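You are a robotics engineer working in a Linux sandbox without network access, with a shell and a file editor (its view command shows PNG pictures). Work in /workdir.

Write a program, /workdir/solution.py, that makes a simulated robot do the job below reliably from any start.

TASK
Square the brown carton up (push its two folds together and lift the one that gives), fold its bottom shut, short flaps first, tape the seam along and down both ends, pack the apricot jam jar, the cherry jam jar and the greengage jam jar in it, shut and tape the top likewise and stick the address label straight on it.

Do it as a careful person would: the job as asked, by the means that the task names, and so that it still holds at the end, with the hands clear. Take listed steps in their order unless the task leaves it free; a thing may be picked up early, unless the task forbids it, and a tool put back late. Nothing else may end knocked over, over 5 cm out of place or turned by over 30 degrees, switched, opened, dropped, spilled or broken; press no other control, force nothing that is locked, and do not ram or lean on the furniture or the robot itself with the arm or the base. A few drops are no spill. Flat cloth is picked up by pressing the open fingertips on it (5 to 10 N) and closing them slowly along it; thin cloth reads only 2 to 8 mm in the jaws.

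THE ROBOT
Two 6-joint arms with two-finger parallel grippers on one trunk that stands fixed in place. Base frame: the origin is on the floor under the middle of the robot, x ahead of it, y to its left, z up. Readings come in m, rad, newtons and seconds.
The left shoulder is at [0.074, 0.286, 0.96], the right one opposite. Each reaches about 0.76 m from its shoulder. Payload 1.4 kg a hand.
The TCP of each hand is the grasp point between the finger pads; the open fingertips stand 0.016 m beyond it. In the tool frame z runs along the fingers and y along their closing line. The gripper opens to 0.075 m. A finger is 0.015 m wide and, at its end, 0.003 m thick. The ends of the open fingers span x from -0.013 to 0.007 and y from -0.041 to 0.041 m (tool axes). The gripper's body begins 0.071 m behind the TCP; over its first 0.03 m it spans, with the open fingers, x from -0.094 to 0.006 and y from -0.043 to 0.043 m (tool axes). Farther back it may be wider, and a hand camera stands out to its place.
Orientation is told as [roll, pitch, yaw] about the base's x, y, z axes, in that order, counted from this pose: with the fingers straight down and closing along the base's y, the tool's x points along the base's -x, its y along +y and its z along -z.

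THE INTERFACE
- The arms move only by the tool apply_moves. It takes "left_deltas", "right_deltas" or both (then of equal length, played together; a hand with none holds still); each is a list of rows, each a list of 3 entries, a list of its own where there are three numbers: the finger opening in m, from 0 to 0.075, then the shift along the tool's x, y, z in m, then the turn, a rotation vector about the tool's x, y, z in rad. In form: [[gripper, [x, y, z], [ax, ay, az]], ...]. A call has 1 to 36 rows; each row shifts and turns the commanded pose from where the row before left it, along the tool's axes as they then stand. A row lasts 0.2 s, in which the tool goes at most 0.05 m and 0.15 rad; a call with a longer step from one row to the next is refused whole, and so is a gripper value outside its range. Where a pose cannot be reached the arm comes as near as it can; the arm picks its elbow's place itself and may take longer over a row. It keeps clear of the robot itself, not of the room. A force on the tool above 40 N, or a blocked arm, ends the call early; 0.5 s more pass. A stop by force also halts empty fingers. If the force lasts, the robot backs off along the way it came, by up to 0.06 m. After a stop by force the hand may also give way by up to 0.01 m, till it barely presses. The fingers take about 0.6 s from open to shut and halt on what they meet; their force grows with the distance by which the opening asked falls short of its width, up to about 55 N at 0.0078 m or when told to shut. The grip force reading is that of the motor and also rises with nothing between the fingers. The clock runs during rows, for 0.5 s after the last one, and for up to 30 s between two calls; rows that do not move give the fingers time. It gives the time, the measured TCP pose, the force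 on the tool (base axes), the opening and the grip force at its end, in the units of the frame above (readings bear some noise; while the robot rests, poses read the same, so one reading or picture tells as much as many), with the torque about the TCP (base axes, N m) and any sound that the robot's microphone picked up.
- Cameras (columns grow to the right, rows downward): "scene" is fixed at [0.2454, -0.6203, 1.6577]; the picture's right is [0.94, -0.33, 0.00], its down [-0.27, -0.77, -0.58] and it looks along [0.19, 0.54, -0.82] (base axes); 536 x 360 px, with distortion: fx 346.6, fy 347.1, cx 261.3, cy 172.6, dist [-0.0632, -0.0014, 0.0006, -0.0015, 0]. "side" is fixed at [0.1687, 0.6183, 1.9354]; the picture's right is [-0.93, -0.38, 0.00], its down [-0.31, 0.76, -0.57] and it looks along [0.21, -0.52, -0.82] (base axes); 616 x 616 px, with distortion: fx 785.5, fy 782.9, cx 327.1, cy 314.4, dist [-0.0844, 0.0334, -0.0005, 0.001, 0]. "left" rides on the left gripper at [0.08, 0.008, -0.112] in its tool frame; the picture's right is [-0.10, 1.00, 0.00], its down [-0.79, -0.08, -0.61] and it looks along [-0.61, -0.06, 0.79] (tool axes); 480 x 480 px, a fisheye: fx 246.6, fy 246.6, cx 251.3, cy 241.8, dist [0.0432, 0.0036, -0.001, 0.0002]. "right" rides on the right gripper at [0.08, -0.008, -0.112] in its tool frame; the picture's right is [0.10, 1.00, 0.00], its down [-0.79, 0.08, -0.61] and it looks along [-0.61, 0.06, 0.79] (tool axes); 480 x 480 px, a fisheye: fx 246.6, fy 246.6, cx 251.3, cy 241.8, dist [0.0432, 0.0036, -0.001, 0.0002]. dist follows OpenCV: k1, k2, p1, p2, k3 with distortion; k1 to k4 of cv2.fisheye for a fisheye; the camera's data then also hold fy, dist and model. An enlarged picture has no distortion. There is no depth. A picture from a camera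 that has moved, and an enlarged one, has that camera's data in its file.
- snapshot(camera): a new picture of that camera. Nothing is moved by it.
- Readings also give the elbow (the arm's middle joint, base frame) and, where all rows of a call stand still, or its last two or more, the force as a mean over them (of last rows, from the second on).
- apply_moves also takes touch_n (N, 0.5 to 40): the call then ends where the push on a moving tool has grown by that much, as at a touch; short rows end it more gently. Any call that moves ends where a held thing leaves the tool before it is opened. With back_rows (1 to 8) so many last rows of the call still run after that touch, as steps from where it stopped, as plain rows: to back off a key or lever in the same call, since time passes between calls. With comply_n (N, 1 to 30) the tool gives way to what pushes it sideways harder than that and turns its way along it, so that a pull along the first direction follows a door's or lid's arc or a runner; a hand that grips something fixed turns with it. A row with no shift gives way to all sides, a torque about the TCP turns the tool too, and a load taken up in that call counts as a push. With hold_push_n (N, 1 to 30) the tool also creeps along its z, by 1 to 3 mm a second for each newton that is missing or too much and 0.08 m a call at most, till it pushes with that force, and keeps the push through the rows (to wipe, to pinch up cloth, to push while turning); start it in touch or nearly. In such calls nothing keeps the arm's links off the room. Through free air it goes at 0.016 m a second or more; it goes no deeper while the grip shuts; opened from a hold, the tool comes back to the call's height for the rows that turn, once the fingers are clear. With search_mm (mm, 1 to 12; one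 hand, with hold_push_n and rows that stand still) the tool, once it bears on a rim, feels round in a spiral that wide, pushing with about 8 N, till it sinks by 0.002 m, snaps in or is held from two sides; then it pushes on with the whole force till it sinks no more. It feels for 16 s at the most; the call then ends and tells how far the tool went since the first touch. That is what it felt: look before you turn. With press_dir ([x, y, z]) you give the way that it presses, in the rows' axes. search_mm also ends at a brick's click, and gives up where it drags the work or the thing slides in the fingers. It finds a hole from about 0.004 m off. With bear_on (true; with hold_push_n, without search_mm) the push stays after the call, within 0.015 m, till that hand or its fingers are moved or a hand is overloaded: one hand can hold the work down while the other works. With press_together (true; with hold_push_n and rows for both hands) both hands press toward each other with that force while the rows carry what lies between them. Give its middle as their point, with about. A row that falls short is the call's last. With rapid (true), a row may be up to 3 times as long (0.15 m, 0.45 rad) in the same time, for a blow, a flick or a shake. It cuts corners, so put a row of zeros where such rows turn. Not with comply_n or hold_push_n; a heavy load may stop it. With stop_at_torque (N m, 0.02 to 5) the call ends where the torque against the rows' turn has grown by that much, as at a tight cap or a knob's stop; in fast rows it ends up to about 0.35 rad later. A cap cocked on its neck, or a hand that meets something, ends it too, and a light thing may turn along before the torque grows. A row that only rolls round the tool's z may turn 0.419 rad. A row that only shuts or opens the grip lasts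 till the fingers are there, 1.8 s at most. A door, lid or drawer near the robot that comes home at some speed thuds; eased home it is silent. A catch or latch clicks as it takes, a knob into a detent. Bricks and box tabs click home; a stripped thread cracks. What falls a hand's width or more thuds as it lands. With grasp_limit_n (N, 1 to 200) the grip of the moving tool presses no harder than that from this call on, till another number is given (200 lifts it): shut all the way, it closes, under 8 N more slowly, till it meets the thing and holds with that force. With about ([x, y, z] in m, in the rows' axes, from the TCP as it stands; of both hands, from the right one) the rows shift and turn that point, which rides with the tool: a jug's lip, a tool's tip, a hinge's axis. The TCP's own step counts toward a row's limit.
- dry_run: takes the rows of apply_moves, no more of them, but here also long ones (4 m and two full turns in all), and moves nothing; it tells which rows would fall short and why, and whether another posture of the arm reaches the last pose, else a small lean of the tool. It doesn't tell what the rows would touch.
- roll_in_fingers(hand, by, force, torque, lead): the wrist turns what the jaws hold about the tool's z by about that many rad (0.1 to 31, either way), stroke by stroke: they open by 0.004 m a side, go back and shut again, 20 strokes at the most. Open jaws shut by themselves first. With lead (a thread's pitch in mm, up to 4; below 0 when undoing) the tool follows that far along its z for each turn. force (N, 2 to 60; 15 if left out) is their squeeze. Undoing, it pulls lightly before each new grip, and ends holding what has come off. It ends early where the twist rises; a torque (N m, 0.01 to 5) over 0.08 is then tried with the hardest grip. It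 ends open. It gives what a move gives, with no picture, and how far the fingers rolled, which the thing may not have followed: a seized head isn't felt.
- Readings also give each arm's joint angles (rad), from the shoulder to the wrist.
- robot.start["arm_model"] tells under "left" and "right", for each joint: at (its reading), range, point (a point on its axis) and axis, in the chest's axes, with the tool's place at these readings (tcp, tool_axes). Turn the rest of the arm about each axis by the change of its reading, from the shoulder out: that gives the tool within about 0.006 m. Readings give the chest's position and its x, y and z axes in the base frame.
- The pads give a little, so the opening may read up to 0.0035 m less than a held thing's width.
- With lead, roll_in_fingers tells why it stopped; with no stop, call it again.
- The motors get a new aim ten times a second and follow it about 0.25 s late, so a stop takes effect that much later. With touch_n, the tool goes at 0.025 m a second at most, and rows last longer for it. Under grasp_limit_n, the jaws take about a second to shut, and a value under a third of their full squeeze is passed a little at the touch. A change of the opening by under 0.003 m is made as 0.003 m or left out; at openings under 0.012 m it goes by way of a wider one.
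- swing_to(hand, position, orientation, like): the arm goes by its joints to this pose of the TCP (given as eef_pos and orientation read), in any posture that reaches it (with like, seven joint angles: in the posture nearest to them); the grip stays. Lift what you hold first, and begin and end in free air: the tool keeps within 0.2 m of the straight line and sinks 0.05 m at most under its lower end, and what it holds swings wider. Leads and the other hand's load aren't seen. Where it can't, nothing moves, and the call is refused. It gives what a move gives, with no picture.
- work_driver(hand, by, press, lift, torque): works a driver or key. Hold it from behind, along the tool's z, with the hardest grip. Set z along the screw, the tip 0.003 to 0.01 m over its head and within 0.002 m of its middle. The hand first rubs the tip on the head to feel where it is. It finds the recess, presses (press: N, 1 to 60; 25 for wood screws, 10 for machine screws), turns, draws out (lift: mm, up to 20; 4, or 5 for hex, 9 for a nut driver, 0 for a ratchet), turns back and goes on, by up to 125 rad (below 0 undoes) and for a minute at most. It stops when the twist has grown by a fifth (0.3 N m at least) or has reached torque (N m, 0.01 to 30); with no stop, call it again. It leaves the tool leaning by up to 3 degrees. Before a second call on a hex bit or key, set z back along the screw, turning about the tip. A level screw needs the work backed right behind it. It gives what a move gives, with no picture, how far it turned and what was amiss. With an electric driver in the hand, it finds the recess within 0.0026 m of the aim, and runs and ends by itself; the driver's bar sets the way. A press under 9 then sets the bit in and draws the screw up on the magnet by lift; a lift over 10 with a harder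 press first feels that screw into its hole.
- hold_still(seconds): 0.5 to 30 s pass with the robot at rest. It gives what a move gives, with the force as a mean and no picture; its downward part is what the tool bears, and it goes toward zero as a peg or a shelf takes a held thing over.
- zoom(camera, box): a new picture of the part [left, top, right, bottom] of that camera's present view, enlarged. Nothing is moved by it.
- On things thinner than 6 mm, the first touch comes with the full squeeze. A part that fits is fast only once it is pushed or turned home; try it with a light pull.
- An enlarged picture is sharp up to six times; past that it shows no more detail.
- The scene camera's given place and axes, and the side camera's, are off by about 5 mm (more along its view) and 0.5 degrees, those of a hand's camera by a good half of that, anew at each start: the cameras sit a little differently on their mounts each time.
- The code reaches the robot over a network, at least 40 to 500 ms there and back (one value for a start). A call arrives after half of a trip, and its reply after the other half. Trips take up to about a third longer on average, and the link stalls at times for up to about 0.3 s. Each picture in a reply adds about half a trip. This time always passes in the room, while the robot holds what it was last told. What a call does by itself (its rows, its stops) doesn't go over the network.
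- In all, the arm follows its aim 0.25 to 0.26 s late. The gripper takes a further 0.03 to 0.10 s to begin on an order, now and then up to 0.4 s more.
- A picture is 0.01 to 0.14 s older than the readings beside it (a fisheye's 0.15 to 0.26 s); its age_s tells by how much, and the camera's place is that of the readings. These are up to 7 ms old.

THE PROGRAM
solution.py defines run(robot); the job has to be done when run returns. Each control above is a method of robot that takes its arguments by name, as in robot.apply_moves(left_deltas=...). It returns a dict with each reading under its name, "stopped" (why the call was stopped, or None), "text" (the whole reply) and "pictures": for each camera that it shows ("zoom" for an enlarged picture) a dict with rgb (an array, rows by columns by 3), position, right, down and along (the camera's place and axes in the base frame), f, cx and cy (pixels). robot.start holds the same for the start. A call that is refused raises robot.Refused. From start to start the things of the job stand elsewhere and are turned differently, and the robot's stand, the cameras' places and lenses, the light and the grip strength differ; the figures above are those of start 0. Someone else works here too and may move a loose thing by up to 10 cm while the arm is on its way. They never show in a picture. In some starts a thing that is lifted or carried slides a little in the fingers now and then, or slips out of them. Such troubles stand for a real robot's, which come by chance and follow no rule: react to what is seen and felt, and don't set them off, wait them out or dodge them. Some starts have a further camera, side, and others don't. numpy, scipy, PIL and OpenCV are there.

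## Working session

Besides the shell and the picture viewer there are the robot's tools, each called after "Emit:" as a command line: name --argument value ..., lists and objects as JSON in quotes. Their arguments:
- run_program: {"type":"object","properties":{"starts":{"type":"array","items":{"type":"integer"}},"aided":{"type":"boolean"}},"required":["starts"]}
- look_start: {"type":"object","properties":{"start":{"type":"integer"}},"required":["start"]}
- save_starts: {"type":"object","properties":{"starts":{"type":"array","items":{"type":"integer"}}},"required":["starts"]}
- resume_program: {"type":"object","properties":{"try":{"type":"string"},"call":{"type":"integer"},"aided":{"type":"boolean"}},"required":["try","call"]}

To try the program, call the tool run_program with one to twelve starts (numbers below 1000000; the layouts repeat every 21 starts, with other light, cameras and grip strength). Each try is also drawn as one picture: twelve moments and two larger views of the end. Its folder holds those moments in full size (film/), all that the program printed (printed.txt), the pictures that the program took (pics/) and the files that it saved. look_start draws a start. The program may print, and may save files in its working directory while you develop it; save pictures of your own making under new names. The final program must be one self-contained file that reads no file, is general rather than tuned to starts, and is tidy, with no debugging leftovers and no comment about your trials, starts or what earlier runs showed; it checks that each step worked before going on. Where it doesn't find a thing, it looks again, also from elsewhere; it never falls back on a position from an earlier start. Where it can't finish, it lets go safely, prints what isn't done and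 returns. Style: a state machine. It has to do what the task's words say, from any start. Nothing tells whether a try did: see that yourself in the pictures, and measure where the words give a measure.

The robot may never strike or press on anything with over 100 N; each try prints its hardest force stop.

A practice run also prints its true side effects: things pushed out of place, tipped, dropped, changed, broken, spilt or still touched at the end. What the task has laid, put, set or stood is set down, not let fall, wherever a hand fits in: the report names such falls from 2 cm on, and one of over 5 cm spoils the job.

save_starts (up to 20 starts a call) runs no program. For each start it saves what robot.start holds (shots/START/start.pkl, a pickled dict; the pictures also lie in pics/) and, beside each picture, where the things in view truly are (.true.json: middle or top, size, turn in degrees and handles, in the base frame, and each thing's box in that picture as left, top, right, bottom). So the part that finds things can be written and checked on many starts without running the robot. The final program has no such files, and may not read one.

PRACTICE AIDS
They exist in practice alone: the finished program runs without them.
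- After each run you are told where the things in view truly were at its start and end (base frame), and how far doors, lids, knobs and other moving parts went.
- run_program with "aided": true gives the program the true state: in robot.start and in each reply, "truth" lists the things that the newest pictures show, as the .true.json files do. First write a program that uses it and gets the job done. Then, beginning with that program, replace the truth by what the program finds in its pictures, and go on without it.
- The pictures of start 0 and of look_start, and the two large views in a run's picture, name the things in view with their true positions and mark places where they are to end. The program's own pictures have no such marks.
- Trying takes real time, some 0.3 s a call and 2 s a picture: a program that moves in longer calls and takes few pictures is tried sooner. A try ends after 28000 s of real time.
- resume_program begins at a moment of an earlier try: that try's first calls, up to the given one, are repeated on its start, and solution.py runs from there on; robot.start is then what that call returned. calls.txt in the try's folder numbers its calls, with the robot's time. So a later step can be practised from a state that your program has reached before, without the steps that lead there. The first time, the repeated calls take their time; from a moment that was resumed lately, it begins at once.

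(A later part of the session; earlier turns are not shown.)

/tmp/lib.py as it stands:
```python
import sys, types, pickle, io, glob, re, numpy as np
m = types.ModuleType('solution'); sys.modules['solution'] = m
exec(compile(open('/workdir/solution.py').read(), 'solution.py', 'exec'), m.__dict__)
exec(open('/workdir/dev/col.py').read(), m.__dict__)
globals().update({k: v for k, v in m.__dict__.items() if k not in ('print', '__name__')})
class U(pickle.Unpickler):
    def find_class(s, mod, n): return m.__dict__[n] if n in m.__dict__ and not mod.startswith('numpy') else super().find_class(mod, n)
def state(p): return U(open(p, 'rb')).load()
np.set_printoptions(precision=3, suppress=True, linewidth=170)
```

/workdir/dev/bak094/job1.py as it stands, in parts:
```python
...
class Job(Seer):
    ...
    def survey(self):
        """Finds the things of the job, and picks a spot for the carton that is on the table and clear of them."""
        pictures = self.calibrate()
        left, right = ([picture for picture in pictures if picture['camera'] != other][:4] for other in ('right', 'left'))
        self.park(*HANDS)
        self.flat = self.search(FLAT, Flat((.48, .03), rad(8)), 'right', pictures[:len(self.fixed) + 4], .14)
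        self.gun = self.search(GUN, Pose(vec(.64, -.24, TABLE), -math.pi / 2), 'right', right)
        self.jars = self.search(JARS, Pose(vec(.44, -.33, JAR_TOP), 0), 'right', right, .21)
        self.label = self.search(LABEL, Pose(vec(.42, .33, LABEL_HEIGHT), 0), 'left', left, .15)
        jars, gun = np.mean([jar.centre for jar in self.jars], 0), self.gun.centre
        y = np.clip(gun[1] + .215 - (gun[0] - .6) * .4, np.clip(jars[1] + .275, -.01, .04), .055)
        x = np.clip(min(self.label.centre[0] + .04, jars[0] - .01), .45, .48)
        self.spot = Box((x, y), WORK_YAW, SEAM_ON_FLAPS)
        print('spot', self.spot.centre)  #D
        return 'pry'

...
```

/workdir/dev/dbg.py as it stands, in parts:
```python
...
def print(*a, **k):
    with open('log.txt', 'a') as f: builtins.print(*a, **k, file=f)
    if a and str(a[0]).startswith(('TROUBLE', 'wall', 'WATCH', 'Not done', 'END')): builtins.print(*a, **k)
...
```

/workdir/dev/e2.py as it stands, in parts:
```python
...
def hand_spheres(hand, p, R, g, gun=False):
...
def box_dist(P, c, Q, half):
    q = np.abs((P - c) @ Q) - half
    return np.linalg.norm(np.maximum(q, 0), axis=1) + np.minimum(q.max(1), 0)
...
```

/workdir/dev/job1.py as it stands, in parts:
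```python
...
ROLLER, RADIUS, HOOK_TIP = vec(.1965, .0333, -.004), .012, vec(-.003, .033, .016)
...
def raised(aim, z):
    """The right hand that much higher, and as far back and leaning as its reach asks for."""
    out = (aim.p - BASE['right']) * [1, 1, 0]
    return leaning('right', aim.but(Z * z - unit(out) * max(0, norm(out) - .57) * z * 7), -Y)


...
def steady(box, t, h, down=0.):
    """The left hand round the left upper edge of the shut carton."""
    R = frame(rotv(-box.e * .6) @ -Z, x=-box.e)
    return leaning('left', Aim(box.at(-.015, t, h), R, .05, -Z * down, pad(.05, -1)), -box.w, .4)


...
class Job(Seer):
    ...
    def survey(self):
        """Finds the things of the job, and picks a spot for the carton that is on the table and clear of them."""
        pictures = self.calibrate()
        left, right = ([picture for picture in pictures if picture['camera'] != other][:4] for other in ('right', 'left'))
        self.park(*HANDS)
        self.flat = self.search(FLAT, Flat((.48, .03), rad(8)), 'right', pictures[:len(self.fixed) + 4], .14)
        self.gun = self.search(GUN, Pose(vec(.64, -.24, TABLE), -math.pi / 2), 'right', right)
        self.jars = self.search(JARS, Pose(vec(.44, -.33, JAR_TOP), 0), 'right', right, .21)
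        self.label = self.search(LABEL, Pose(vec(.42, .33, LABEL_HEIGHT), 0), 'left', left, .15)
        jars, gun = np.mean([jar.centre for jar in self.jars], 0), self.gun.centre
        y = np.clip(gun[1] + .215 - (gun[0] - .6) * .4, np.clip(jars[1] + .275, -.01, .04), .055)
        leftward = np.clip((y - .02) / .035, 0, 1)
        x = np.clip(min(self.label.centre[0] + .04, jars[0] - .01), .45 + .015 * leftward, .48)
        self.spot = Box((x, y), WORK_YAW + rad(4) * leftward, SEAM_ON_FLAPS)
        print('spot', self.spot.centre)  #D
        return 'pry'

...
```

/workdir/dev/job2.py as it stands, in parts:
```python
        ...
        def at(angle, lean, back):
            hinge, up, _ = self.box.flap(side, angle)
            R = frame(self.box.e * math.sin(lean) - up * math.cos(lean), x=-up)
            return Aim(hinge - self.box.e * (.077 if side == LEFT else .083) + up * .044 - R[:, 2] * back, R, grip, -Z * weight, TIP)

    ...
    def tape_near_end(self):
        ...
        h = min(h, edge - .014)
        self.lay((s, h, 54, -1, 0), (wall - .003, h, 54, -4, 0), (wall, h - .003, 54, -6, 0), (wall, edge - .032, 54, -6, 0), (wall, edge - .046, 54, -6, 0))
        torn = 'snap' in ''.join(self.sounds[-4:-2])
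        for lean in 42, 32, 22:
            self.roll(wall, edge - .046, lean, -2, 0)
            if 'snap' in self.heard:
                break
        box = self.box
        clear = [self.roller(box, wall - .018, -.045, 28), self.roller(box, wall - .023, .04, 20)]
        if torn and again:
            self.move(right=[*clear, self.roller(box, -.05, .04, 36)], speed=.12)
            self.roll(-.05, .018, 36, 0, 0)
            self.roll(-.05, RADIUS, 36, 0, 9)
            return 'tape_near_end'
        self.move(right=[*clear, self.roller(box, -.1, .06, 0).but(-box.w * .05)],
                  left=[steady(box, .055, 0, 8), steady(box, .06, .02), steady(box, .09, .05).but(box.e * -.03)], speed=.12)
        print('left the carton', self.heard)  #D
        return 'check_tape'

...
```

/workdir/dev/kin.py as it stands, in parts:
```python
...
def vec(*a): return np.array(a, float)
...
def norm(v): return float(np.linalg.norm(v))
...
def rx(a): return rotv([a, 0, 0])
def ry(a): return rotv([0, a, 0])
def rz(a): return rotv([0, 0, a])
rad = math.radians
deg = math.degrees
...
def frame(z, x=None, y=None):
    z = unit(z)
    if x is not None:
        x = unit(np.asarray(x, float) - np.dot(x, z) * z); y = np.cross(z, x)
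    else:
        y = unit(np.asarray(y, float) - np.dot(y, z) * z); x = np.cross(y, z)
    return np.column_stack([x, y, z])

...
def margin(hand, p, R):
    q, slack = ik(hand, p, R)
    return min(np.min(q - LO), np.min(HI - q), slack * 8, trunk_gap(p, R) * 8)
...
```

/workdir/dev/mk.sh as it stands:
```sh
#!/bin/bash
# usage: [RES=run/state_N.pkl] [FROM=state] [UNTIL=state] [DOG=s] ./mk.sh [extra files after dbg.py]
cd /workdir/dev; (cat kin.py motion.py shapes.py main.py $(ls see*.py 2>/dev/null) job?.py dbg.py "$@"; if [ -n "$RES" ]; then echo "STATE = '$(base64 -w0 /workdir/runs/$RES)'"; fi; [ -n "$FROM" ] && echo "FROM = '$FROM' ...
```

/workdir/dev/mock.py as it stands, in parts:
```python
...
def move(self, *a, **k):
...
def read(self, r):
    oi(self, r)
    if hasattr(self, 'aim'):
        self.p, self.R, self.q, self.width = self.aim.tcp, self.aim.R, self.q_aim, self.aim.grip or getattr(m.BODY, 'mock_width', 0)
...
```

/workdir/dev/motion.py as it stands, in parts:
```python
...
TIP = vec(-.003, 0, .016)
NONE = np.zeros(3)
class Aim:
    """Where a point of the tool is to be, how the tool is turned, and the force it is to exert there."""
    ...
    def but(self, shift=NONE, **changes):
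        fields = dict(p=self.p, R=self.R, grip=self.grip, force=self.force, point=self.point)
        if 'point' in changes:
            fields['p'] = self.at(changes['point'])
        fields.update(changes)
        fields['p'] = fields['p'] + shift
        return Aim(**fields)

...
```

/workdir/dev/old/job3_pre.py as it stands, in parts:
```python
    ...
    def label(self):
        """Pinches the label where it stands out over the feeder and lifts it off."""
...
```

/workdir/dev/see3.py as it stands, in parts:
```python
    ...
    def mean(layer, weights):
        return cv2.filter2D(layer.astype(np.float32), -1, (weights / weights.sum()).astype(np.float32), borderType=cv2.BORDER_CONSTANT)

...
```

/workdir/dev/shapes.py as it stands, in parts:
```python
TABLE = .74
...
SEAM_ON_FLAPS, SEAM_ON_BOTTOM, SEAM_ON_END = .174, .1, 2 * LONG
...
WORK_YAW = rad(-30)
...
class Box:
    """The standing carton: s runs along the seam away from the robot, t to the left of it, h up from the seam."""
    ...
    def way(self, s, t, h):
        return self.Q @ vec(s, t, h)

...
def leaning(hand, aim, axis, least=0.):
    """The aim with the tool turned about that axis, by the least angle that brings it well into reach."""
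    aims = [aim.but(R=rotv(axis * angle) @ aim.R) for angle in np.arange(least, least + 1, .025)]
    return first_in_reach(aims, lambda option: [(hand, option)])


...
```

```bash
cd /workdir; cat > /tmp/e.py <<'E'
exec(open('/tmp/lib.py').read())
import json
def roller(box, s, h, lean):
    R = rz(box.yaw + math.pi / 2) @ rx(-rad(lean)) @ np.column_stack([-Z, Y, X])
    return Aim(box.at(s, 0, h), R, 0, NONE, ROLLER)
def armgap(box):
    l = steady(box, .055, 0); n1, P1, r1 = hand_spheres('left', l.tcp, l.R, .05); best = 9, ''
    for s, h, lean in (-.125, .012, 54), (-.125, -.046, 54), (-.09, .012, 54):
        a = roller(box, s, h, lean); n2, P2, r2 = hand_spheres('right', a.tcp, a.R, .022, True)
        D = np.linalg.norm(P1[:, None] - P2[None], axis=2) - r1[:, None] - r2[None]; i, j = np.unravel_index(D.argmin(), D.shape)
        best = min(best, (D[i, j], n1[i][0] + n2[j][0]))
    return best
def gunclear(box, gun):
    aim = Aim(vec(*gun[:2], TABLE + .025), frame(-Z, x=-Y), .06); aim = leaning('right', aim, aim.R[:, 0])
    out = 9
    for z in 0, .04, .09:
        a = raised(aim, z); n, P, r = hand_spheres('right', a.tcp, a.R, .06)
        out = min(out, (box_dist(P, box.centre + Z * .087, box.Q, vec(.109, .079, .087)) - r).min())
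    return out
def packm(box):
    out = 9
    for z in .052, .09:
        aim = leaning('right', Aim(box.centre + box.way(-.064, 0, z), rz(box.yaw + math.pi) @ rx(math.pi) @ ry(.3), point=TIP), box.e)
        aim = aim.but(box.w * (aim.R[:, 2] @ box.w) * np.clip(.174 - z, 0, .1) * .7); out = min(out, margin('right', aim.tcp, aim.R))
    return out
for st in range(21):
    fs = sorted(glob.glob(f'/workdir/runs/09[2-4]_start{st}/state_*.pkl'), key=lambda f: int(re.findall(r'\d+', f)[-1]))
    if fs:
        S = state(fs[0]); print(st, 'gun', S['gun'].centre[:2], round(deg(S['gun'].yaw)), 'jars', np.mean([j.centre for j in S['jars']], 0)[:2], 'label', S['label'].centre[:2], 'spot', S['spot'].centre[:2])
        if st == 8: G = S['gun'].centre
for yaw in -34, -30, -26:
  for y in .035, .055, .07:
    print(yaw, y, ' | '.join('%.3f: arm %3.0f%s/%3.0f gun %3.0f pack %.2f' % (x, armgap(b := Box((x, y), rad(yaw), .174))[0] * 1e3, armgap(b)[1], armgap(b.but(seam=.1))[0] * 1e3, gunclear(b, G) * 1e3, packm(b)) for x in (.45, .465, .48)))
for x, y in (.45, -.01), (.45, .0337), (.45, .02):
    b = Box((x, y), rad(-30), .174); print(x, y, armgap(b), armgap(b.but(seam=.1)))
E
OMP_NUM_THREADS=1 timeout 200 python3 /tmp/e.py
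```

```text
Traceback (most recent call last):
  File "/tmp/e.py", line 29, in <module>
    S = state(fs[0]); print(st, 'gun', S['gun'].centre[:2], round(deg(S['gun'].yaw)), 'jars', np.mean([j.centre for j in S['jars']], 0)[:2], 'label', S['label'].centre[:2], 'spot', S['spot'].centre[:2])
                                       ~^^^^^^^
KeyError: 'gun'
```

```bash
cd /workdir; sed -i "s/S = state(fs\[0\]);/S = state(fs[-1])\n        if not S.get('spot') or 'gun' not in S: continue\n        S = next(S for S in map(state, fs) if 'gun' in S);/" /tmp/e.py; OMP_NUM_THREADS=1 timeout 200 python3 /tmp/e.py
```

```text
0 gun [ 0.656 -0.283] -90 jars [ 0.456 -0.377] label [0.414 0.261] spot [ 0.45 -0.01]
1 gun [ 0.659 -0.187] -90 jars [ 0.452 -0.242] label [0.417 0.356] spot [0.45  0.033]
2 gun [ 0.707 -0.191] -90 jars [ 0.482 -0.278] label [0.428 0.374] spot [ 0.468 -0.003]
3 gun [ 0.605 -0.239] -92 jars [ 0.378 -0.35 ] label [0.354 0.294] spot [ 0.45 -0.01]
4 gun [ 0.639 -0.194] -90 jars [ 0.439 -0.292] label [0.407 0.345] spot [0.45  0.005]
5 gun [ 0.659 -0.139] -90 jars [ 0.462 -0.255] label [0.378 0.393] spot [0.45  0.052]
7 gun [ 0.594 -0.241] -90 jars [ 0.373 -0.353] label [0.354 0.315] spot [ 0.45 -0.01]
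8 gun [ 0.615 -0.136] -94 jars [ 0.384 -0.276] label [0.408 0.435] spot [0.45  0.055]
9 gun [ 0.658 -0.241] -92 jars [ 0.474 -0.376] label [0.438 0.292] spot [ 0.464 -0.01 ]
10 gun [ 0.696 -0.195] -92 jars [ 0.481 -0.308] label [0.468 0.363] spot [ 0.471 -0.01 ]
12 gun [ 0.656 -0.242] -90 jars [ 0.476 -0.363] label [0.392 0.291] spot [ 0.45 -0.01]
13 gun [ 0.659 -0.283] -90 jars [ 0.465 -0.399] label [0.402 0.267] spot [ 0.45 -0.01]
14 gun [ 0.603 -0.292] -90 jars [ 0.387 -0.414] label [0.387 0.268] spot [ 0.45 -0.01]
15 gun [ 0.604 -0.18 ] -90 jars [ 0.379 -0.297] label [0.315 0.378] spot [0.45  0.034]
16 gun [ 0.644 -0.239] -94 jars [ 0.437 -0.373] label [0.412 0.285] spot [ 0.45 -0.01]
17 gun [ 0.595 -0.193] -90 jars [ 0.403 -0.311] label [0.372 0.393] spot [0.45  0.024]
18 gun [ 0.653 -0.283] -90 jars [ 0.433 -0.378] label [0.39  0.246] spot [ 0.45 -0.01]
19 gun [ 0.6   -0.286] -90 jars [ 0.368 -0.422] label [0.336 0.249] spot [ 0.45 -0.01]
-34 0.035 0.450: arm  -2uh/ -0 gun  12 pack 0.06 | 0.465: arm  -3uh/ -4 gun   0 pack 0.03 | 0.480: arm   0uh/ -5 gun -12 pack 0.04
-34 0.055 0.450: arm -15uh/-12 gun  24 pack 0.04 | 0.465: arm -17uh/-17 gun  11 pack 0.01 | 0.480: arm -12uh/-19 gun  -1 pack -0.02
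-34 0.07 0.450: arm -24uh/-23 gun  32 pack 0.04 | 0.465: arm -26uh/-26 gun  20 pack 0.01 | 0.480: arm -20uh/-29 gun   7 pack -0.02
-30 0.035 0.450: arm  21uh/ 22 gun  10 pack 0.07 | 0.465: arm  18uh/ 19 gun  -3 pack 0.03 | 0.480: arm  17uh/ 16 gun -16 pack 0.01
-30 0.055 0.450: arm   7uh/  7 gun  20 pack 0.04 | 0.465: arm   4uh/  6 gun   7 pack 0.01 | 0.480: arm   3uh/  2 gun  -6 pack -0.02
-30 0.07 0.450: arm  -3uh/ -5 gun  28 pack 0.01 | 0.465: arm  -6uh/ -4 gun  15 pack 0.01 | 0.480: arm  -8uh/ -8 gun   2 pack -0.02
-26 0.035 0.450: arm  44uh/ 44 gun   8 pack 0.05 | 0.465: arm  41uh/ 43 gun  -6 pack 0.03 | 0.480: arm  39uh/ 39 gun -19 pack 0.00
-26 0.055 0.450: arm  30uh/ 28 gun  17 pack 0.04 | 0.465: arm  27uh/ 28 gun   3 pack 0.01 | 0.480: arm  25uh/ 26 gun -10 pack -0.02
-26 0.07 0.450: arm  18uh/ 17 gun  23 pack 0.01 | 0.465: arm  16uh/ 16 gun  10 pack 0.01 | 0.480: arm  14uh/ 15 gun  -1 pack -0.03
0.45 -0.01 (np.float64(0.05276298286419347), 'uh') (np.float64(0.05302998081390335), 'uh')
0.45 0.0337 (np.float64(0.0218825294500773), 'uh') (np.float64(0.023104875490800057), 'uh')
0.45 0.02 (np.float64(0.031477811617417466), 'uh') (np.float64(0.03301418616620649), 'uh')
```

```bash
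cd /workdir/runs; ls 094_start8 | grep -v -e '^q' -e '^state'; grep -n '!!' 094_start8/log.txt 094_start5/log.txt | cut -c1-260 | head -20; cat 094_start8/printed.txt | tail -20 | cut -c1-300
```

```text
calls.txt
film
film.png
log.txt
pics
printed.txt
solution.py
094_start8/log.txt:185:!! [224] None ['the left forearm leant on something, up to 6 N']
094_start8/log.txt:360:!! [458] None ['the left upper arm leant on something, up to 8 N']
094_start8/log.txt:362:!! [459] None ['the left upper arm leant on something, up to 12 N']
094_start8/log.txt:364:!! [460] None ['the left upper arm leant on something, up to 14 N']
094_start8/log.txt:366:!! [461] None ['the left upper arm leant on something, up to 15 N']
094_start8/log.txt:368:!! [462] None ['the left upper arm leant on something, up to 15 N']
094_start8/log.txt:371:!! [463] None ['right hand out of reach, approached as far as the arm can: row 5 (row 5: the arm would meet the other arm; short by 0.014 m and 0.0 rad)', 'the left upper arm leant on something, up to 14 N']
094_start5/log.txt:150:!! [193] None ['the left forearm leant on something, up to 7 N']
094_start5/log.txt:307:!! [411] stopped in row 11 (left hand): the force on the tool passed its limit at 40 N (the readings are from after the stop); the commanded pose is now the measured one []
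    self.move(speed=.3, **aims)
  File "solution.py", line 1753, in move
    why = Job.move(self, *a, **k)
  File "solution.py", line 256, in move
    stopped, reached = self.play(ways, speed, rest, options or {})
  File "solution.py", line 297, in play
    reply = self.call('apply_moves', **rows, **options)
  File "solution.py", line 1743, in call
    r = Job.call(self, name, **args); self.n += 1; self.last = r
  File "solution.py", line 242, in call
    reply = getattr(self.robot, name)(**args)
    nap()
  File "solution.py", line 1899, in bark
    print('WATCHDOG', flush=True); traceback.print_stack(); raise SystemExit(1)
wall 2700 s
```

```bash
cd /workdir/runs; sed -n 176,190p 094_start8/log.txt | cut -c1-170; echo; sed -n 143,153p 094_start5/log.txt | cut -c1-170; echo; sed -n 350,366p 094_start8/log.txt | cut -c1-170; grep -n 'see.*carton l 0' 094_start8/log.txt | cut -c1-150
```

```text
== tape_near_end call 215 t=403.2
roll -0.102 0.019 54 2 3 at [-107.   18.   16.] true [-102.    6.   11.] F [ 1. -1. -1.] 
roll -0.109 0.019 54 2 3 at [-120.   18.   16.] true [-115.    7.   11.] F [ 1. -2. -1.] 
roll -0.116 0.019 54 2 3 at [-135.   10.   -7.] true [-130.   -0.  -12.] F [ 1. -1. -4.] 
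roll -0.119 -0.015 54 -2 1.2 at [-129.   14.  -29.] true [-130.    4.  -36.] F [-2. -1. -2.] 
roll -0.117 -0.019 54 -5 1.2 at [-126.   14.  -27.] true [-129.    5.  -36.] F [-5. -0. -6.] snap, rip
roll -0.117 -0.037 54 -6 1.2 at [-125.   19.  -32.] true [-129.   10.  -40.] F [-8. -0. -3.] rip
roll -0.117 -0.051 54 -6 1.2 at [-125.   19.  -47.] true [-128.    9.  -55.] F [-7. -0. -2.] 
roll -0.117 -0.051 42 -2 0 at [-126.   22.  -47.] true [-130.   11.  -57.] F [-3.  1. -4.] snap
!! [224] None ['the left forearm leant on something, up to 6 N']
left the carton 
== check_tape call 224 t=418.8
  see [228] carton l 0.025 score 0.31 (0.445 0.047) yaw -28.0 skew 0.04 [90, 90, 90, 90] | err 11 -2 yaw 0.0 skew -0.01 true 90 90 90 90 0.1s
tape [[0.335, 0.001], [0.236, 0.0]]
== return_gun call 229 t=423.4

roll -0.102 0.014 54 2 3 at [-117.    2.   -7.] true [-123.   -2.   -6.] F [ 1. -1. -4.] 
roll -0.119 -0.020 54 -2 1.2 at [-115.   -4.  -33.] true [-122.   -6.  -33.] F [-1. -0. -3.] 
roll -0.117 -0.024 54 -5 1.2 at [-112.   -3.  -31.] true [-123.   -4.  -33.] F [-3. -2. -4.] 
roll -0.117 -0.042 54 -6 1.2 at [-111.    2.  -40.] true [-122.    0.  -42.] F [-5. -1. -2.] rip
roll -0.117 -0.056 54 -6 1.2 at [-111.    4.  -54.] true [-123.    1.  -56.] F [-5. -1. -2.] 
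roll -0.117 -0.056 42 -2 0 at [-112.   12.  -53.] true [-122.    9.  -55.] F [-2.  0. -5.] 
roll -0.117 -0.056 32 -2 0 at [-117.   12.  -51.] true [-125.    7.  -53.] F [-3.  2. -6.] snap
!! [193] None ['the left forearm leant on something, up to 7 N']
left the carton 
== check_tape call 193 t=358.2
  see [197] carton l 0.025 score 0.25 (0.441 0.055) yaw -25.0 skew 0.04 [90, 90, 90, 90] | err 5 -3 yaw 2.0 skew -0.01 true 90 90 90 90 0.1s

roll 0.027 0.012 0 1.2 9 at [31.  6. 15.] true [28. -7. 12.] F [2. 2. 6.] rip
steady l p [0.457 0.112 0.84 ] err [-2.  1. -0.] deg [ 1.4  0.6 -0.2] F [ 1.5  1.9 15.3] w 0.0504 m 0.63
    btf=90 bw=92 ftf=90 lbf=90 ltf=90 lw=88 rtf=90 rw=88 None None tilt 90
roll -0.015 0.012 16 1.2 9 at [-20.   7.  15.] true [-19.  -7.  12.] F [2. 0. 5.] rip
roll -0.050 0.012 36 1.2 9 at [-51.   7.  13.] true [-48.  -6.  12.] F [ 1. -0.  6.] rip, rip
roll -0.072 0.012 54 1.2 9 at [-74.   5.  12.] true [-70. -10.  11.] F [ 1. -2.  4.] rip
roll -0.090 0.012 54 1.2 7 at [-90.   5.  13.] true [-85. -11.  13.] F [ 1. -3.  3.] rip
== tape_near_end call 455 t=850.6
roll -0.102 0.017 54 2 3 at [-113.    7.   15.] true [-108.   -7.   12.] F [ 1. -2. -2.] 
roll -0.109 0.017 54 2 3 at [-114.    3.   15.] true [-110.  -10.   12.] F [ 3. -3. -1.] 
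!! [458] None ['the left upper arm leant on something, up to 8 N']
roll -0.116 0.017 54 2 3 at [-117.    0.   15.] true [-110.  -16.   13.] F [ 5. -8.  0.] 
!! [459] None ['the left upper arm leant on something, up to 12 N']
roll -0.123 0.017 54 2 3 at [-118.   -3.   15.] true [-112.  -14.   12.] F [  7. -13.   0.] rip
!! [460] None ['the left upper arm leant on something, up to 14 N']
roll -0.130 0.017 54 2 3 at [-117.   -1.   15.] true [-109.    3.   12.] F [  7. -14.   0.] 
!! [461] None ['the left upper arm leant on something, up to 15 N']
143:  see [182] carton l 0.025 score 0.42 (0.443 0.047) yaw -27.8 skew 0.03 [88, 88, 52, 38] | err 9 -2 yaw 0.2 skew -0.01 true 88 89 53 38 0.2s
188:  see [228] carton l 0.025 score 0.31 (0.445 0.047) yaw -28.0 skew 0.04 [90, 90, 90, 90] | err 11 -2 yaw 0.0 skew -0.01 true 90 90 90 90 0.1s
328:  see [426] carton l 0.025 score 0.53 (0.444 0.056) yaw -30.8 skew -0.04 [88, 88, 53, 39] | err 10 1 yaw 0.2 skew -0.09 true 89 88 53 39 0.2s
373:  see [469] carton l 0.025 score 0.40 (0.443 0.053) yaw -31.1 skew -0.04 [88, 88, 49, 93] | err 8 -2 yaw -0.1 skew -0.08 true 90 90 90 90 BAD 0.1s
411:  see [514] carton l 0.025 score 0.38 (0.445 0.053) yaw -30.8 skew -0.04 [88, 88, 49, 92] | err 10 -1 yaw 0.2 skew -0.08 true 90 90 90 90 BAD 0.2s
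449:  see [559] carton l 0.025 score 0.37 (0.447 0.053) yaw -30.0 skew -0.04 [88, 88, 49, 92] | err 11 -0 yaw -0.0 skew -0.09 true 90 90 90 90 BAD 0.2
487:  see [604] carton l 0.025 score 0.37 (0.446 0.051) yaw -29.3 skew -0.03 [88, 88, 49, 93] | err 9 -1 yaw 0.7 skew -0.08 true 90 90 90 90 BAD 0.2s
```

```bash
cd /workdir; cat > /tmp/e2.py <<'E'
src = open('/tmp/e.py').read(); exec(src[:src.index('for st in range(21)')])
def gap(l, a):
    n1, P1, r1 = hand_spheres('left', l.tcp, l.R, .05); n2, P2, r2 = hand_spheres('right', a.tcp, a.R, .022, True)
    D = np.linalg.norm(P1[:, None] - P2[None], axis=2) - r1[:, None] - r2[None]; i, j = np.unravel_index(D.argmin(), D.shape)
    return '%3.0f%s' % (D[i, j] * 1e3, n1[i][:2] + n2[j][:2])
for x, y, yaw in (.445, .047, -28), (.441, .055, -25), (.45, .055, -26), (.465, .055, -26), (.45, .02, -30), (.45, -.01, -30):
  for seam in .174, .1:
    b = Box((x, y), rad(yaw), seam); L0, L1, L2 = steady(b, .055, 0), steady(b, .06, .02), steady(b, .09, .05).but(b.e * -.03)
    old = [(L0, roller(b, -.12, -.046, 54)), (L0, roller(b, -.12, -.046, 32)), (L0, roller(b, -.12, -.046, 22)), (L0, roller(b, -.135, -.05, 28)), (L1, roller(b, -.14, .04, 15)), (L2, roller(b, -.1, .06, 0).but(-b.w * .05))]
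    new = [(L0, roller(b, -.135, -.04, 30).but(-b.w * .015)), (L0, roller(b, -.14, .035, 30).but(-b.w * .045)), (L2, roller(b, -.09, .06, 10).but(-b.w * .07))]
    print(x, y, yaw, seam, *(gap(*p) for p in old), '| new', *(gap(*p) + '/%.2f' % margin('right', p[1].tcp, p[1].R) for p in new))
E
OMP_NUM_THREADS=1 timeout 200 python3 /tmp/e2.py
```

```text
0.445 0.047 -28 0.174  27upha  56upha  55firo  58upha  77firo 128firo | new  66upha/0.72  98upha/0.85 150firo/0.95
0.445 0.047 -28 0.1  36upha  65firo  55firo  68upha  77firo 128firo | new  72upha/0.42  93upha/0.62 150firo/0.69
0.441 0.055 -25 0.174  38upha  65firo  55firo  67upha  77firo 128firo | new  75upha/0.70 105upha/0.83 150firo/0.96
0.441 0.055 -25 0.1  44upha  65firo  55firo  69firo  77firo 128firo | new  82upha/0.42 101upha/0.60 150firo/0.69
0.45 0.055 -26 0.174  31upha  60upha  55firo  62upha  77firo 128firo | new  70upha/0.73 101upha/0.85 150firo/0.98
0.45 0.055 -26 0.1  40upha  65firo  55firo  69firo  77firo 128firo | new  76upha/0.42  96upha/0.62 150firo/0.71
0.465 0.055 -26 0.174  28upha  58upha  55firo  58upha  77firo 128firo | new  68upha/0.75 101upfi/0.86 150firo/1.01
0.465 0.055 -26 0.1  42upha  65firo  55firo  69firo  77firo 128firo | new  75upha/0.43  96upha/0.64 150firo/0.75
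0.45 0.02 -30 0.174  33upha  61upha  55firo  61upha  77firo 128firo | new  71upha/0.67 104upfi/0.80 150firo/0.92
0.45 0.02 -30 0.1  47upha  65firo  55firo  69firo  77firo 128firo | new  80upha/0.41 100upha/0.57 150firo/0.64
0.45 -0.01 -30 0.174  54upha  65firo  55firo  69firo  77firo 128firo | new  84firo/0.57 121upfi/0.73 150firo/0.87
0.45 -0.01 -30 0.1  68upha  65firo  55firo  69firo  77firo 128firo | new  84firo/0.39 115upha/0.48 150firo/0.59
```

```bash
cd /workdir/dev; python3 - <<'E'
def sub(f, a, b, n=1):
    t = open(f).read(); assert t.count(a) == n, (f, a[:60], t.count(a)); open(f, 'w').write(t.replace(a, b))
sub('job1.py', """        leftward = np.clip((y - .02) / .035, 0, 1)
        x = np.clip(min(self.label.centre[0] + .04, jars[0] - .01), .45 + .015 * leftward, .48)
        self.spot = Box((x, y), WORK_YAW + rad(4) * leftward, SEAM_ON_FLAPS)
""", """        x = np.clip(min(self.label.centre[0] + .04, jars[0] - .01), .45, .48)
        self.spot = Box((x, y), WORK_YAW + rad(np.interp(y, [.015, .055], [0, 4])), SEAM_ON_FLAPS)
""")
sub('job2.py', """        clear = [self.roller(box, wall - .018, -.045, 28), self.roller(box, wall - .023, .04, 20)]
""", """        clear = [self.roller(box, wall - .018, -.04, 30).but(box.w * -.02), self.roller(box, wall - .023, .035, 30).but(box.w * -.05)]
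""")
sub('job2.py', """        self.move(right=[*clear, self.roller(box, -.1, .06, 0).but(-box.w * .05)],
                  left=[steady(box, .055, 0, 8), steady(box, .06, .02), steady(box, .09, .05).but(box.e * -.03)], speed=.12)
""", """        self.move(right=[*clear, self.roller(box, -.09, .06, 10).but(box.w * -.07)],
                  left=[steady(box, .055, 0, 8), steady(box, .055, 0, 3), steady(box, .08, .05)], speed=.12)
""")
E
DOG=2600 ./mk.sh; (OMP_NUM_THREADS=1 timeout 200 python3 mock.py 8 10 2 > /tmp/ma.txt 2>&1 & SNAP=1 OMP_NUM_THREADS=1 timeout 200 python3 mock.py 5 15 > /tmp/mb.txt 2>&1; wait); cat /tmp/ma.txt /tmp/mb.txt | grep -v -e LEAD -e blade
```

```text
ok
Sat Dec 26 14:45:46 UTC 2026
sim time 740 pictures 97
park 893 MARGIN left 0.02 [0.38 0.17 1.45 1.52 1.56 0.37] [0.307 0.182 1.027] (start 8) n=1
pry 0 right TRUNK  -5mm line 1086 (start 8) n=1
crease 0 right long-1 stick 1mm line 1205 (start 8) n=3
fold_short 0 right long-1 body 2mm line 1271 (start 8) n=2
fetch_gun 0 right ~carton body -2mm line 1416 (start 8) n=2
tape_seam 0 GUARD  -0mm line 1543 (start 2) n=3
put_back 0 right ~carton body -2mm line 1403 (start 8) n=2
put_back 0 right ~table roll 1mm line 1397 (start 10) n=3
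turn_over 0 left TRUNK  -2mm line 1672 (start 8) n=1
pack 1723 MARGIN right 0.02 [0.66 1.29 0.45 1.38 1.23 1.09] [0.405 0.087 0.831] (start 8) n=2
pack 1725 MARGIN right 0.02 [0.66 1.34 0.44 1.36 1.24 1.09] [0.405 0.086 0.808] (start 8) n=2
pack 1727 MARGIN right 0.02 [0.66 1.34 0.45 1.35 1.24 1.09] [0.405 0.086 0.806] (start 8) n=1
pack 1729 MARGIN right 0.02 [0.66 1.34 0.44 1.36 1.24 1.09] [0.405 0.086 0.808] (start 8) n=1
pack 1730 MARGIN right 0.02 [0.66 1.29 0.42 1.41 1.23 1.09] [0.405 0.086 0.84 ] (start 8) n=1
pack 0 right cherry jam jar finger 6mm line 1717 (start 2) n=2
fetch_label 0 left label feeder finger 6mm line 1757 (start 2) n=2
fold_left 1341 MARGIN left 0.03 [ 1.    0.56  2.73 -1.51  2.32 -0.92] [0.363 0.084 0.869] (start 2) n=1
5 END stick t=891.0 retries {'tape round the far edge of the bottom': 3, 'tape round the near edge of the bottom': 3, 'tape round the far edge of the top': 3, 'tape round the near edge of the top': 3} undone 0 []
15 END stick t=889.8 retries {'tape round the far edge of the bottom': 3, 'tape round the near edge of the bottom': 3, 'tape round the far edge of the top': 3, 'tape round the near edge of the top': 3} undone 0 []
sim time 890 pictures 97
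crease 0 right long-1 stick 1mm line 1205 (start 5) n=2
fold_short 0 right long-1 body 2mm line 1271 (start 5) n=1
tape_seam 0 GUARD  1mm line 1543 (start 15) n=2
put_back 0 right ~table roll 3mm line 1397 (start 5) n=2
turn_over 0 left TRUNK  -2mm line 1672 (start 5) n=2
pack 0 right cherry jam jar finger 6mm line 1717 (start 15) n=2
pack 0 right greengage jam jar finger 6mm line 1717 (start 5) n=1
pack 1723 MARGIN right 0.03 [0.66 1.28 0.47 1.37 1.23 1.09] [0.405 0.086 0.831] (start 5) n=1
pack 1725 MARGIN right 0.02 [0.66 1.33 0.46 1.35 1.24 1.09] [0.405 0.085 0.808] (start 5) n=1
pack 1727 MARGIN right 0.03 [0.66 1.33 0.47 1.34 1.24 1.09] [0.405 0.085 0.806] (start 5) n=1
pack 1729 MARGIN right 0.02 [0.66 1.33 0.46 1.35 1.24 1.09] [0.405 0.085 0.808] (start 5) n=1
pack 1730 MARGIN right 0.02 [0.66 1.28 0.45 1.4  1.23 1.09] [0.405 0.085 0.84 ] (start 5) n=1
fetch_label 0 left label feeder finger 3mm line 1757 (start 15) n=2
pry 0 right TRUNK  -3mm line 1086 (start 15) n=1
fetch_label 0 left TRUNK  -0mm line 1751 (start 15) n=1
```

```bash
cd /workdir/dev; ls ../runs/094_start0/state_*.pkl | tr '\n' ' '; cat > /tmp/patch_state.py <<'E'
E
python3 - <<'E'
t = open('/workdir/dev/dbg.py').read()
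print('rise' in t)
E
RES=094_start0/state_94.pkl UNTIL=return_gun DOG=900 ./mk.sh
```

```text
../runs/094_start0/state_104.pkl ../runs/094_start0/state_120.pkl ../runs/094_start0/state_134.pkl ../runs/094_start0/state_142.pkl ../runs/094_start0/state_148.pkl ../runs/094_start0/state_153.pkl ../runs/094_start0/state_165.pkl ../runs/094_start0/state_174.pkl ../runs/094_start0/state_183.pkl ../runs/094_start0/state_188.pkl ../runs/094_start0/state_19.pkl ../runs/094_start0/state_194.pkl ../runs/094_start0/state_220.pkl ../runs/094_start0/state_238.pkl ../runs/094_start0/state_260.pkl ../runs/094_start0/state_282.pkl ../runs/094_start0/state_309.pkl ../runs/094_start0/state_324.pkl ../runs/094_start0/state_339.pkl ../runs/094_start0/state_349.pkl ../runs/094_start0/state_365.pkl ../runs/094_start0/state_379.pkl ../runs/094_start0/state_388.pkl ../runs/094_start0/state_39.pkl ../runs/094_start0/state_394.pkl ../runs/094_start0/state_399.pkl ../runs/094_start0/state_411.pkl ../runs/094_start0/state_420.pkl ../runs/094_start0/state_429.pkl ../runs/094_start0/state_434.pkl ../runs/094_start0/state_440.pkl ../runs/094_start0/state_452.pkl ../runs/094_start0/state_48.pkl ../runs/094_start0/state_487.pkl ../runs/094_start0/state_58.pkl ../runs/094_start0/state_76.pkl ../runs/094_start0/state_94.pkl False
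ok
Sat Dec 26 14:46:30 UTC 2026
```

Emit:
resume_program --try "094_start0" --call 94 --aided true

```text
start 0: the program ran to its end; ended at 357 s after 100 calls; force stops 0; side effects: parcel gun is still touched; picture: runs/095_start0/film.png
truly, at the start (base frame, m): brown carton middle [0.526, 0.044, 0.742], turned -85.0 degrees; apricot jam jar middle [0.411, -0.336, 0.782], turned -78.0 degrees; brown carton inside top [0.484, 0.04, 0.819], turned -85.0 degrees; cherry jam jar middle [0.433, -0.443, 0.782], turned -78.0 degrees; greengage jam jar middle [0.505, -0.372, 0.782], turned -78.0 degrees; address label middle [0.41, 0.26, 0.815], turned -100.0 degrees; brown carton left bottom flap middle [0.441, 0.066, 0.749], turned to 0.0 degrees (shut 90.0, open 0.0); brown carton front bottom flap middle [0.44, 0.036, 0.742], turned to 0.0 degrees (shut 90.0, open 0.0); label feeder middle [0.436, 0.255, 0.777], turned -100.0 degrees; jam board middle [0.461, -0.381, 0.746], turned -78.0 degrees; brown carton back bottom flap middle [0.454, -0.113, 0.751], turned to 0.0 degrees (shut 90.0, open 0.0); brown carton left wall middle [0.523, 0.074, 0.749], turned to 2.0 degrees (shut 90.0, open 0.0); brown carton right bottom flap middle [0.46, -0.143, 0.744], turned to -0.0 degrees (shut 90.0, open 0.0); brown carton back wall middle [0.54, -0.106, 0.751], turned to 178.0 degrees (shut 90.0, open 0.0); brown carton left top flap middle [0.605, 0.081, 0.749], turned to 0.0 degrees (shut 90.0, open 0.0); brown carton front top flap middle [0.612, 0.052, 0.742], turned to 0.0 degrees (shut 90.0, open 0.0)
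truly, at the end (base frame, m): brown carton middle [0.403, -0.079, 0.864], turned -27.0 degrees; apricot jam jar middle [0.411, -0.336, 0.782], turned -78.0 degrees; brown carton inside top [0.439, -0.011, 0.906], turned -27.0 degrees; cherry jam jar middle [0.433, -0.443, 0.782], turned -78.0 degrees; greengage jam jar middle [0.505, -0.372, 0.782], turned -78.0 degrees; address label middle [0.41, 0.26, 0.815], turned -100.0 degrees; red tape gun middle [0.595, -0.175, 1.129], turned -128.0 degrees; brown carton left bottom flap middle [0.378, 0.02, 0.908], turned to 90.0 degrees (shut 90.0, open 0.0); brown carton front bottom flap middle [0.421, -0.045, 0.912], turned to 90.2 degrees (shut 90.0, open 0.0); brown carton back bottom flap middle [0.457, 0.023, 0.912], turned to 90.3 degrees (shut 90.0, open 0.0); brown carton left wall middle [0.344, 0.038, 0.864], turned to 89.6 degrees (shut 90.0, open 0.0); brown carton right bottom flap middle [0.5, -0.042, 0.908], turned to 90.0 degrees (shut 90.0, open 0.0); brown carton back wall middle [0.475, 0.057, 0.864], turned to 90.4 degrees (shut 90.0, open 0.0); brown carton left top flap middle [0.344, 0.039, 0.782], turned to -1.1 degrees (shut 90.0, open 0.0); brown carton front top flap middle [0.404, -0.078, 0.778], turned to 1.4 degrees (shut 90.0, open 0.0); brown carton back top flap middle [0.475, 0.057, 0.778], turned to 0.8 degrees (shut 90.0, open 0.0)
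truly, parts that move: brown carton left bottom flap turns from 90 (shut) to 0 (open) degrees: 0 at the start, -0.3 to 99.7 on the way, 90 at the end; brown carton front bottom flap turns from 90 (shut) to 0 (open) degrees: 0 at the start, -1.7 to 90.3 on the way, 90.2 at the end; brown carton back bottom flap turns from 90 (shut) to 0 (open) degrees: 0 at the start, -8.5 to 90.3 on the way, 90.3 at the end; brown carton left wall turns from 90 (shut) to 0 (open) degrees: 2 at the start, 2 to 135 on the way, 89.6 at the end; brown carton right bottom flap turns from 90 (shut) to 0 (open) degrees: -0 at the start, -0.1 to 94.4 on the way, 90 at the end; brown carton back wall turns from 90 (shut) to 0 (open) degrees: 178 at the start, 45 to 178 on the way, 90.4 at the end; brown carton left top flap turns from 90 (shut) to 0 (open) degrees: 0 at the start, -2.3 to 0.4 on the way, -1.1 at the end; brown carton front top flap turns from 90 (shut) to 0 (open) degrees: 0 at the start, -0.9 to 5.1 on the way, 1.4 at the end
END check_tape t=355.8 retries {} undone 6 ['pack the apricot jam jar', 'pack the cherry jam jar']
wall 395 s
```

```bash
cd /workdir; sed -E 's/deg \[[^]]*\]//; s/ +/ /g; s/\[ /[/g; s/\. / /g; s/\.\]/]/g' runs/095_start0/log.txt | cut -c1-150
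```

```text
touch l p [0.352 -0.006 0.948] err [-2 1 -4] F [-2.9 1.6 0.9] w 0.0 m 0.24
touch r p [0.508 -0.05 0.964] err [0 -1 -2] F [4.1 1.1 1.1] w 0.0751 m 0.31
 bbf=0 bw=93 fbf=-1 ftf=1 lbf=32 ltf=-1 lw=87 rbf=32 rtf=1 rw=87 [0.434, -0.015, 0.906] -27.0 tilt 90
up error -0.0023 lean 0.50
55 l p [0.365 -0.013 0.934] err [-4 1 -4] F [-3.8 2.4 4.5] w 0.0 m 0.28
55 r p [0.498 -0.044 0.954] err [4 -1 1] F [4.1 -0.7 1.3] w 0.0751 m 0.44
 bbf=0 bw=93 fbf=-1 ftf=1 lbf=57 ltf=-1 lw=87 rbf=46 rtf=1 rw=87 [0.435, -0.016, 0.906] -27.0 tilt 90
75 l p [0.372 -0.019 0.92 ] err [-4 -2 -3] F [-0.7 1.8 4.4] w 0.0 m 0.31
75 r p [0.494 -0.043 0.951] err [5 -2 3] F [5 0.7 3.6] w 0.0751 m 0.48
 bbf=0 bw=93 fbf=-2 ftf=1 lbf=79 ltf=-1 lw=87 rbf=51 rtf=1 rw=87 [0.436, -0.016, 0.906] -27.0 tilt 90
94 l p [0.374 -0.021 0.903] err [-4 -2 -3] F [0.1 0.2 3.8] w 0.0 m 0.33
94 r p [0.49 -0.041 0.944] err [5 -2 4] F [4 0.5 3.5] w 0.0751 m 0.53
 bbf=0 btf=1 bw=92 fbf=-2 ftf=1 lbf=100 ltf=-1 lw=88 rbf=58 rw=88 [0.436, -0.016, 0.906] -27.0 tilt 90
96 l p [0.376 -0.021 0.903] err [-2 -3 -2] F [-0.7 0.6 5.1] w 0.0 m 0.33
96 r p [0.483 -0.037 0.925] err [4 -1 4] F [2.7 0 4.5] w 0.0751 m 0.62
 bbf=0 btf=1 bw=92 fbf=-2 ftf=1 lbf=100 ltf=-1 lw=88 rbf=77 rw=88 [0.436, -0.016, 0.906] -27.0 tilt 90
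in l p [0.376 -0.021 0.903] err [-2 -2 -2] F [0.3 -0.5 3.7] w 0.0 m 0.33
in r p [0.482 -0.036 0.908] err [7 -3 5] F [2.6 -0.2 4.8] w 0.0751 m 0.71
 bbf=0 btf=1 bw=92 fbf=-2 ftf=1 lbf=100 ltf=-1 lw=88 rbf=93 rw=88 [0.436, -0.016, 0.906] -27.0 tilt 90
held l p [0.327 0.006 0.973] err [3 -3 8] F [1 0.1 -0.7] w 0.0 m 0.29
held r p [0.48 -0.036 0.906] err [6 -3 3] F [3.3 0.9 4.9] w 0.0751 m 0.71
 bbf=0 btf=1 bw=93 fbf=-2 ftf=1 lbf=96 lw=87 rbf=94 rtf=1 rw=87 [0.435, -0.016, 0.906] -27.0 tilt 90
== fold_left call 105 t=199.3
 see [109] carton lss 0.025 score 0.23 (0.446 -0.016) yaw -27.0 skew 0.01 [93, 98, -1, -2] | err 8 2 yaw 0.0 skew -0.04 true 96 94 0 -2 0.5s
 see [109] carton lss 0.025 score 0.23 (0.446 -0.016) yaw -27.0 skew 0.01 [93, 98, -1, -2] | err 8 2 yaw 0.0 skew -0.04 true 96 94 0 -2 0.5s
 see [109] carton lss 0.12 score 0.23 (0.446 -0.016) yaw -27.1 skew 0.00 [93, 98, -1, -2] | err 8 2 yaw -0.1 skew -0.04 true 96 94 0 -2 1.5s
shut l p [0.414 0.088 0.952] err [1 -1 -4] F [-2.5 1 0.5] w 0.0026 m 0.42
 bbf=-0 btf=1 bw=93 fbf=-2 ftf=1 lbf=96 lw=87 rbf=94 rtf=1 rw=87 [0.435, -0.016, 0.906] -28.0 tilt 90
36 l p [0.401 0.064 0.943] err [0 -1 -5] F [-3.7 4.1 5.4] w 0.0026 m 0.44
 bbf=36 btf=0 bw=93 fbf=-2 ftf=1 lbf=96 ltf=-1 lw=87 rbf=94 rw=87 [0.435, -0.016, 0.906] -28.0 tilt 90
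72 l p [0.394 0.051 0.923] err [0 -0 -3] F [-0.5 1.6 5.1] w 0.0026 m 0.20
 bbf=72 btf=0 bw=93 fbf=-1 ftf=1 lbf=88 ltf=-1 lw=87 rbf=89 rw=87 [0.436, -0.017, 0.906] -28.0 tilt 90
on it r p [0.464 -0.004 0.932] err [-4 -11 -0] F [-1 -1.1 4.5] w 0.0751 m 0.10
 bbf=73 btf=0 bw=93 fbf=-1 lbf=88 ltf=-1 lw=87 rbf=89 rtf=1 rw=87 [0.436, -0.016, 0.906] -27.0 tilt 90
flat r p [0.463 -0.005 0.913] err [-5 -11 -1] F [-2.3 -2.1 7.8] w 0.0748 m 0.08
 bbf=90 btf=1 bw=93 fbf=-1 ftf=-0 lbf=90 lw=87 rbf=90 rtf=1 rw=87 [0.436, -0.015, 0.906] -27.0 tilt 90
 let go bbf=49 btf=1 bw=92 fbf=-1 ftf=0 lbf=85 ltf=-1 lw=88 rbf=89 rw=88 [0.436, -0.015, 0.906] -27.0 tilt 90
== crease_long call 123 t=236.9
 see [127] carton lss 0.025 score 0.33 (0.444 -0.015) yaw -26.7 skew 0.03 [88, 88, 49, -1] | err 5 2 yaw 0.3 skew -0.01 true 85 89 49 -1 0.4s
shut l p [0.332 -0.046 0.952] err [-0 0 -4] F [-0.8 0.8 0.9] w 0.0026 m 0.46
 bbf=49 btf=1 bw=92 fbf=-2 ftf=0 lbf=85 ltf=-1 lw=88 rbf=89 rw=88 [0.436, -0.016, 0.907] -28.0 tilt 90
36 l p [0.345 -0.022 0.944] err [-0 0 -4] F [-0.5 0.8 6.6] w 0.0026 m 0.45
 bbf=47 btf=2 bw=91 fbf=33 ftf=0 lbf=86 ltf=-1 lw=89 rbf=87 rw=89 [0.439, -0.013, 0.907] -28.0 tilt 90
72 l p [0.35 -0.008 0.924] err [-1 0 -2] F [0.8 -1.1 4.8] w 0.0026 m 0.12
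 bbf=47 btf=2 bw=91 fbf=71 ftf=0 lbf=89 ltf=-1 lw=89 rbf=88 rw=89 [0.438, -0.011, 0.908] -28.0 tilt 90
 let go bbf=47 bw=90 fbf=39 ftf=1 lbf=86 ltf=-1 lw=90 rbf=87 rtf=1 rw=90 [0.439, -0.011, 0.906] -27.0 tilt 90
== fetch_gun call 137 t=264.0
 see [141] tape gun r 0.025 score 0.83 (0.674 -0.280) yaw -96.2 | 0.2s
shut r p [0.679 -0.281 0.773] err [4 -1 8] F [-4.4 -0.1 3.3] w 0.0217 m 0.08
== aim_gun call 145 t=277.7
 see [149] carton l 0.025 score 0.44 (0.448 -0.013) yaw -27.0 skew 0.01 [88, 88, 47, 39] | err 9 -2 yaw 0.0 skew 0.00 true 86 87 47 39 0.2s
roller 0.39 -0.008 [-8 -12 -2]
== shut_flaps call 151 t=286.1
hold l p [0.372 0.022 0.91 ] err [-5 2 -4] F [-0.1 -1.3 20.9] w 0.0542 m 0.72
 bbf=90 btf=3 bw=90 fbf=90 ftf=-0 lbf=90 ltf=-1 lw=90 rbf=90 [0.44, -0.008, 0.906] -27.0 tilt 90
== feel_top call 156 t=293.9
level [89 -23 13] true [83 -36 12] 
== tape_far_end call 159 t=299.9
roll 0.132 -0.046 -10 0 0 at [132 4 -55] true [125 -11 -55] F [3 2 -3] 
roll 0.121 -0.044 -10 1 0 at [119 9 -48] true [112 -6 -47] F [4 1 -4] 
roll 0.117 -0.043 -10 6 0 at [113 7 -46] true [112 -5 -47] F [8 2 -5] rip
roll 0.117 -0.026 -10 7 0 at [111 7 -29] true [112 -8 -31] F [7 -1 -6] rip
roll 0.117 -0.011 -10 6 0 at [112 7 -13] true [112 -8 -14] F [6 1 -5] rip
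roll 0.116 -0.006 -10 1 0 at [116 8 -8] true [112 -4 -10] F [1 -0 -6] 
roll 0.114 0.018 -5 0 0 at [112 11 18] true [106 -1 17] F [1 1 -4] 
roll 0.095 0.018 0 0 0 at [95 10 23] true [89 -4 22] F [3 1 -3] 
roll 0.095 0.012 0 0 9 at [99 11 10] true [91 -0 12] F [1 1 8] rip
roll 0.068 0.012 0 1.2 9 at [71 7 10] true [65 -7 11] F [2 1 5] rip
== tape_seam call 170 t=315.9
roll 0.048 0.012 0 1.2 9 at [47 9 10] true [42 -5 12] F [2 0 6] rip
roll 0.027 0.012 0 1.2 9 at [26 9 10] true [20 -3 12] F [2 2 5] rip
steady l p [0.456 0.045 0.912] err [-3 3 -2] F [-0.2 0.4 17.5] w 0.0502 m 0.50
 bbf=90 btf=2 bw=90 fbf=90 lbf=90 ltf=-1 lw=90 rbf=90 rw=90 [0.439, -0.009, 0.906] -27.0 tilt 90
roll -0.015 0.012 16 1.2 9 at [-21 7 11] true [-24 -4 11] F [2 0 5] rip
roll -0.050 0.012 36 1.2 9 at [-52 8 11] true [-52 -6 13] F [1 1 5] rip, rip
== tape_near_end call 176 t=329.9
roll -0.072 0.012 54 1.2 9 at [-70 10 9] true [-68 -3 13] F [1 1 5] rip
roll -0.090 0.012 54 1.2 7 at [-89 9 10] true [-87 -6 12] F [1 -2 4] rip
roll -0.098 0.013 54 1.2 6 at [-99 8 11] true [-98 -6 12] F [0 -2 1] rip
roll -0.104 0.012 54 1.2 6 at [-104 7 11] true [-102 -7 12] F [1 -2 2] 
roll -0.110 0.011 54 1.2 6 at [-109 8 10] true [-106 -6 13] F [2 -2 2] 
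roll -0.116 0.010 54 1.2 6 at [-132 5 -12] true [-132 -8 -12] F [-0 -1 -4] 
roll -0.127 -0.014 54 -4 0 at [-125 6 -7] true [-129 -4 -10] F [-3 -0 -3] 
roll -0.124 -0.017 54 -6 0 at [-123 10 -8] true [-130 -1 -12] F [-6 -1 -3] rip
roll -0.124 -0.032 54 -6 0 at [-123 10 -28] true [-129 -3 -31] F [-5 -0 -3] rip
roll -0.124 -0.046 54 -6 0 at [-123 10 -45] true [-129 -2 -47] F [-6 -0 -3] rip
roll -0.124 -0.046 42 -2 0 at [-124 9 -47] true [-128 -3 -50] F [-3 0 -5] 
roll -0.124 -0.046 32 -2 0 at [-126 9 -47] true [-134 -6 -51] F [-3 0 -5] snap
left the carton 
== check_tape call 189 t=350.9
 see [193] carton l 0.025 score 0.33 (0.449 -0.011) yaw -26.5 skew 0.01 [90, 90, 90, 90] | err 10 -0 yaw 0.5 skew 0.00 true 90 90 90 90 0.1s
tape [[0.261, 0.0], [0.431, 0.0]]
== return_gun call 194 t=355.8
END check_tape t=355.8 retries {} undone 6 ['pack the apricot jam jar', 'pack the cherry jam jar']
wall 395 s
```

```bash
cd /workdir/dev; DOG=2450 ./mk.sh
```

```text
ok
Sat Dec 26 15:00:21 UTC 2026
```

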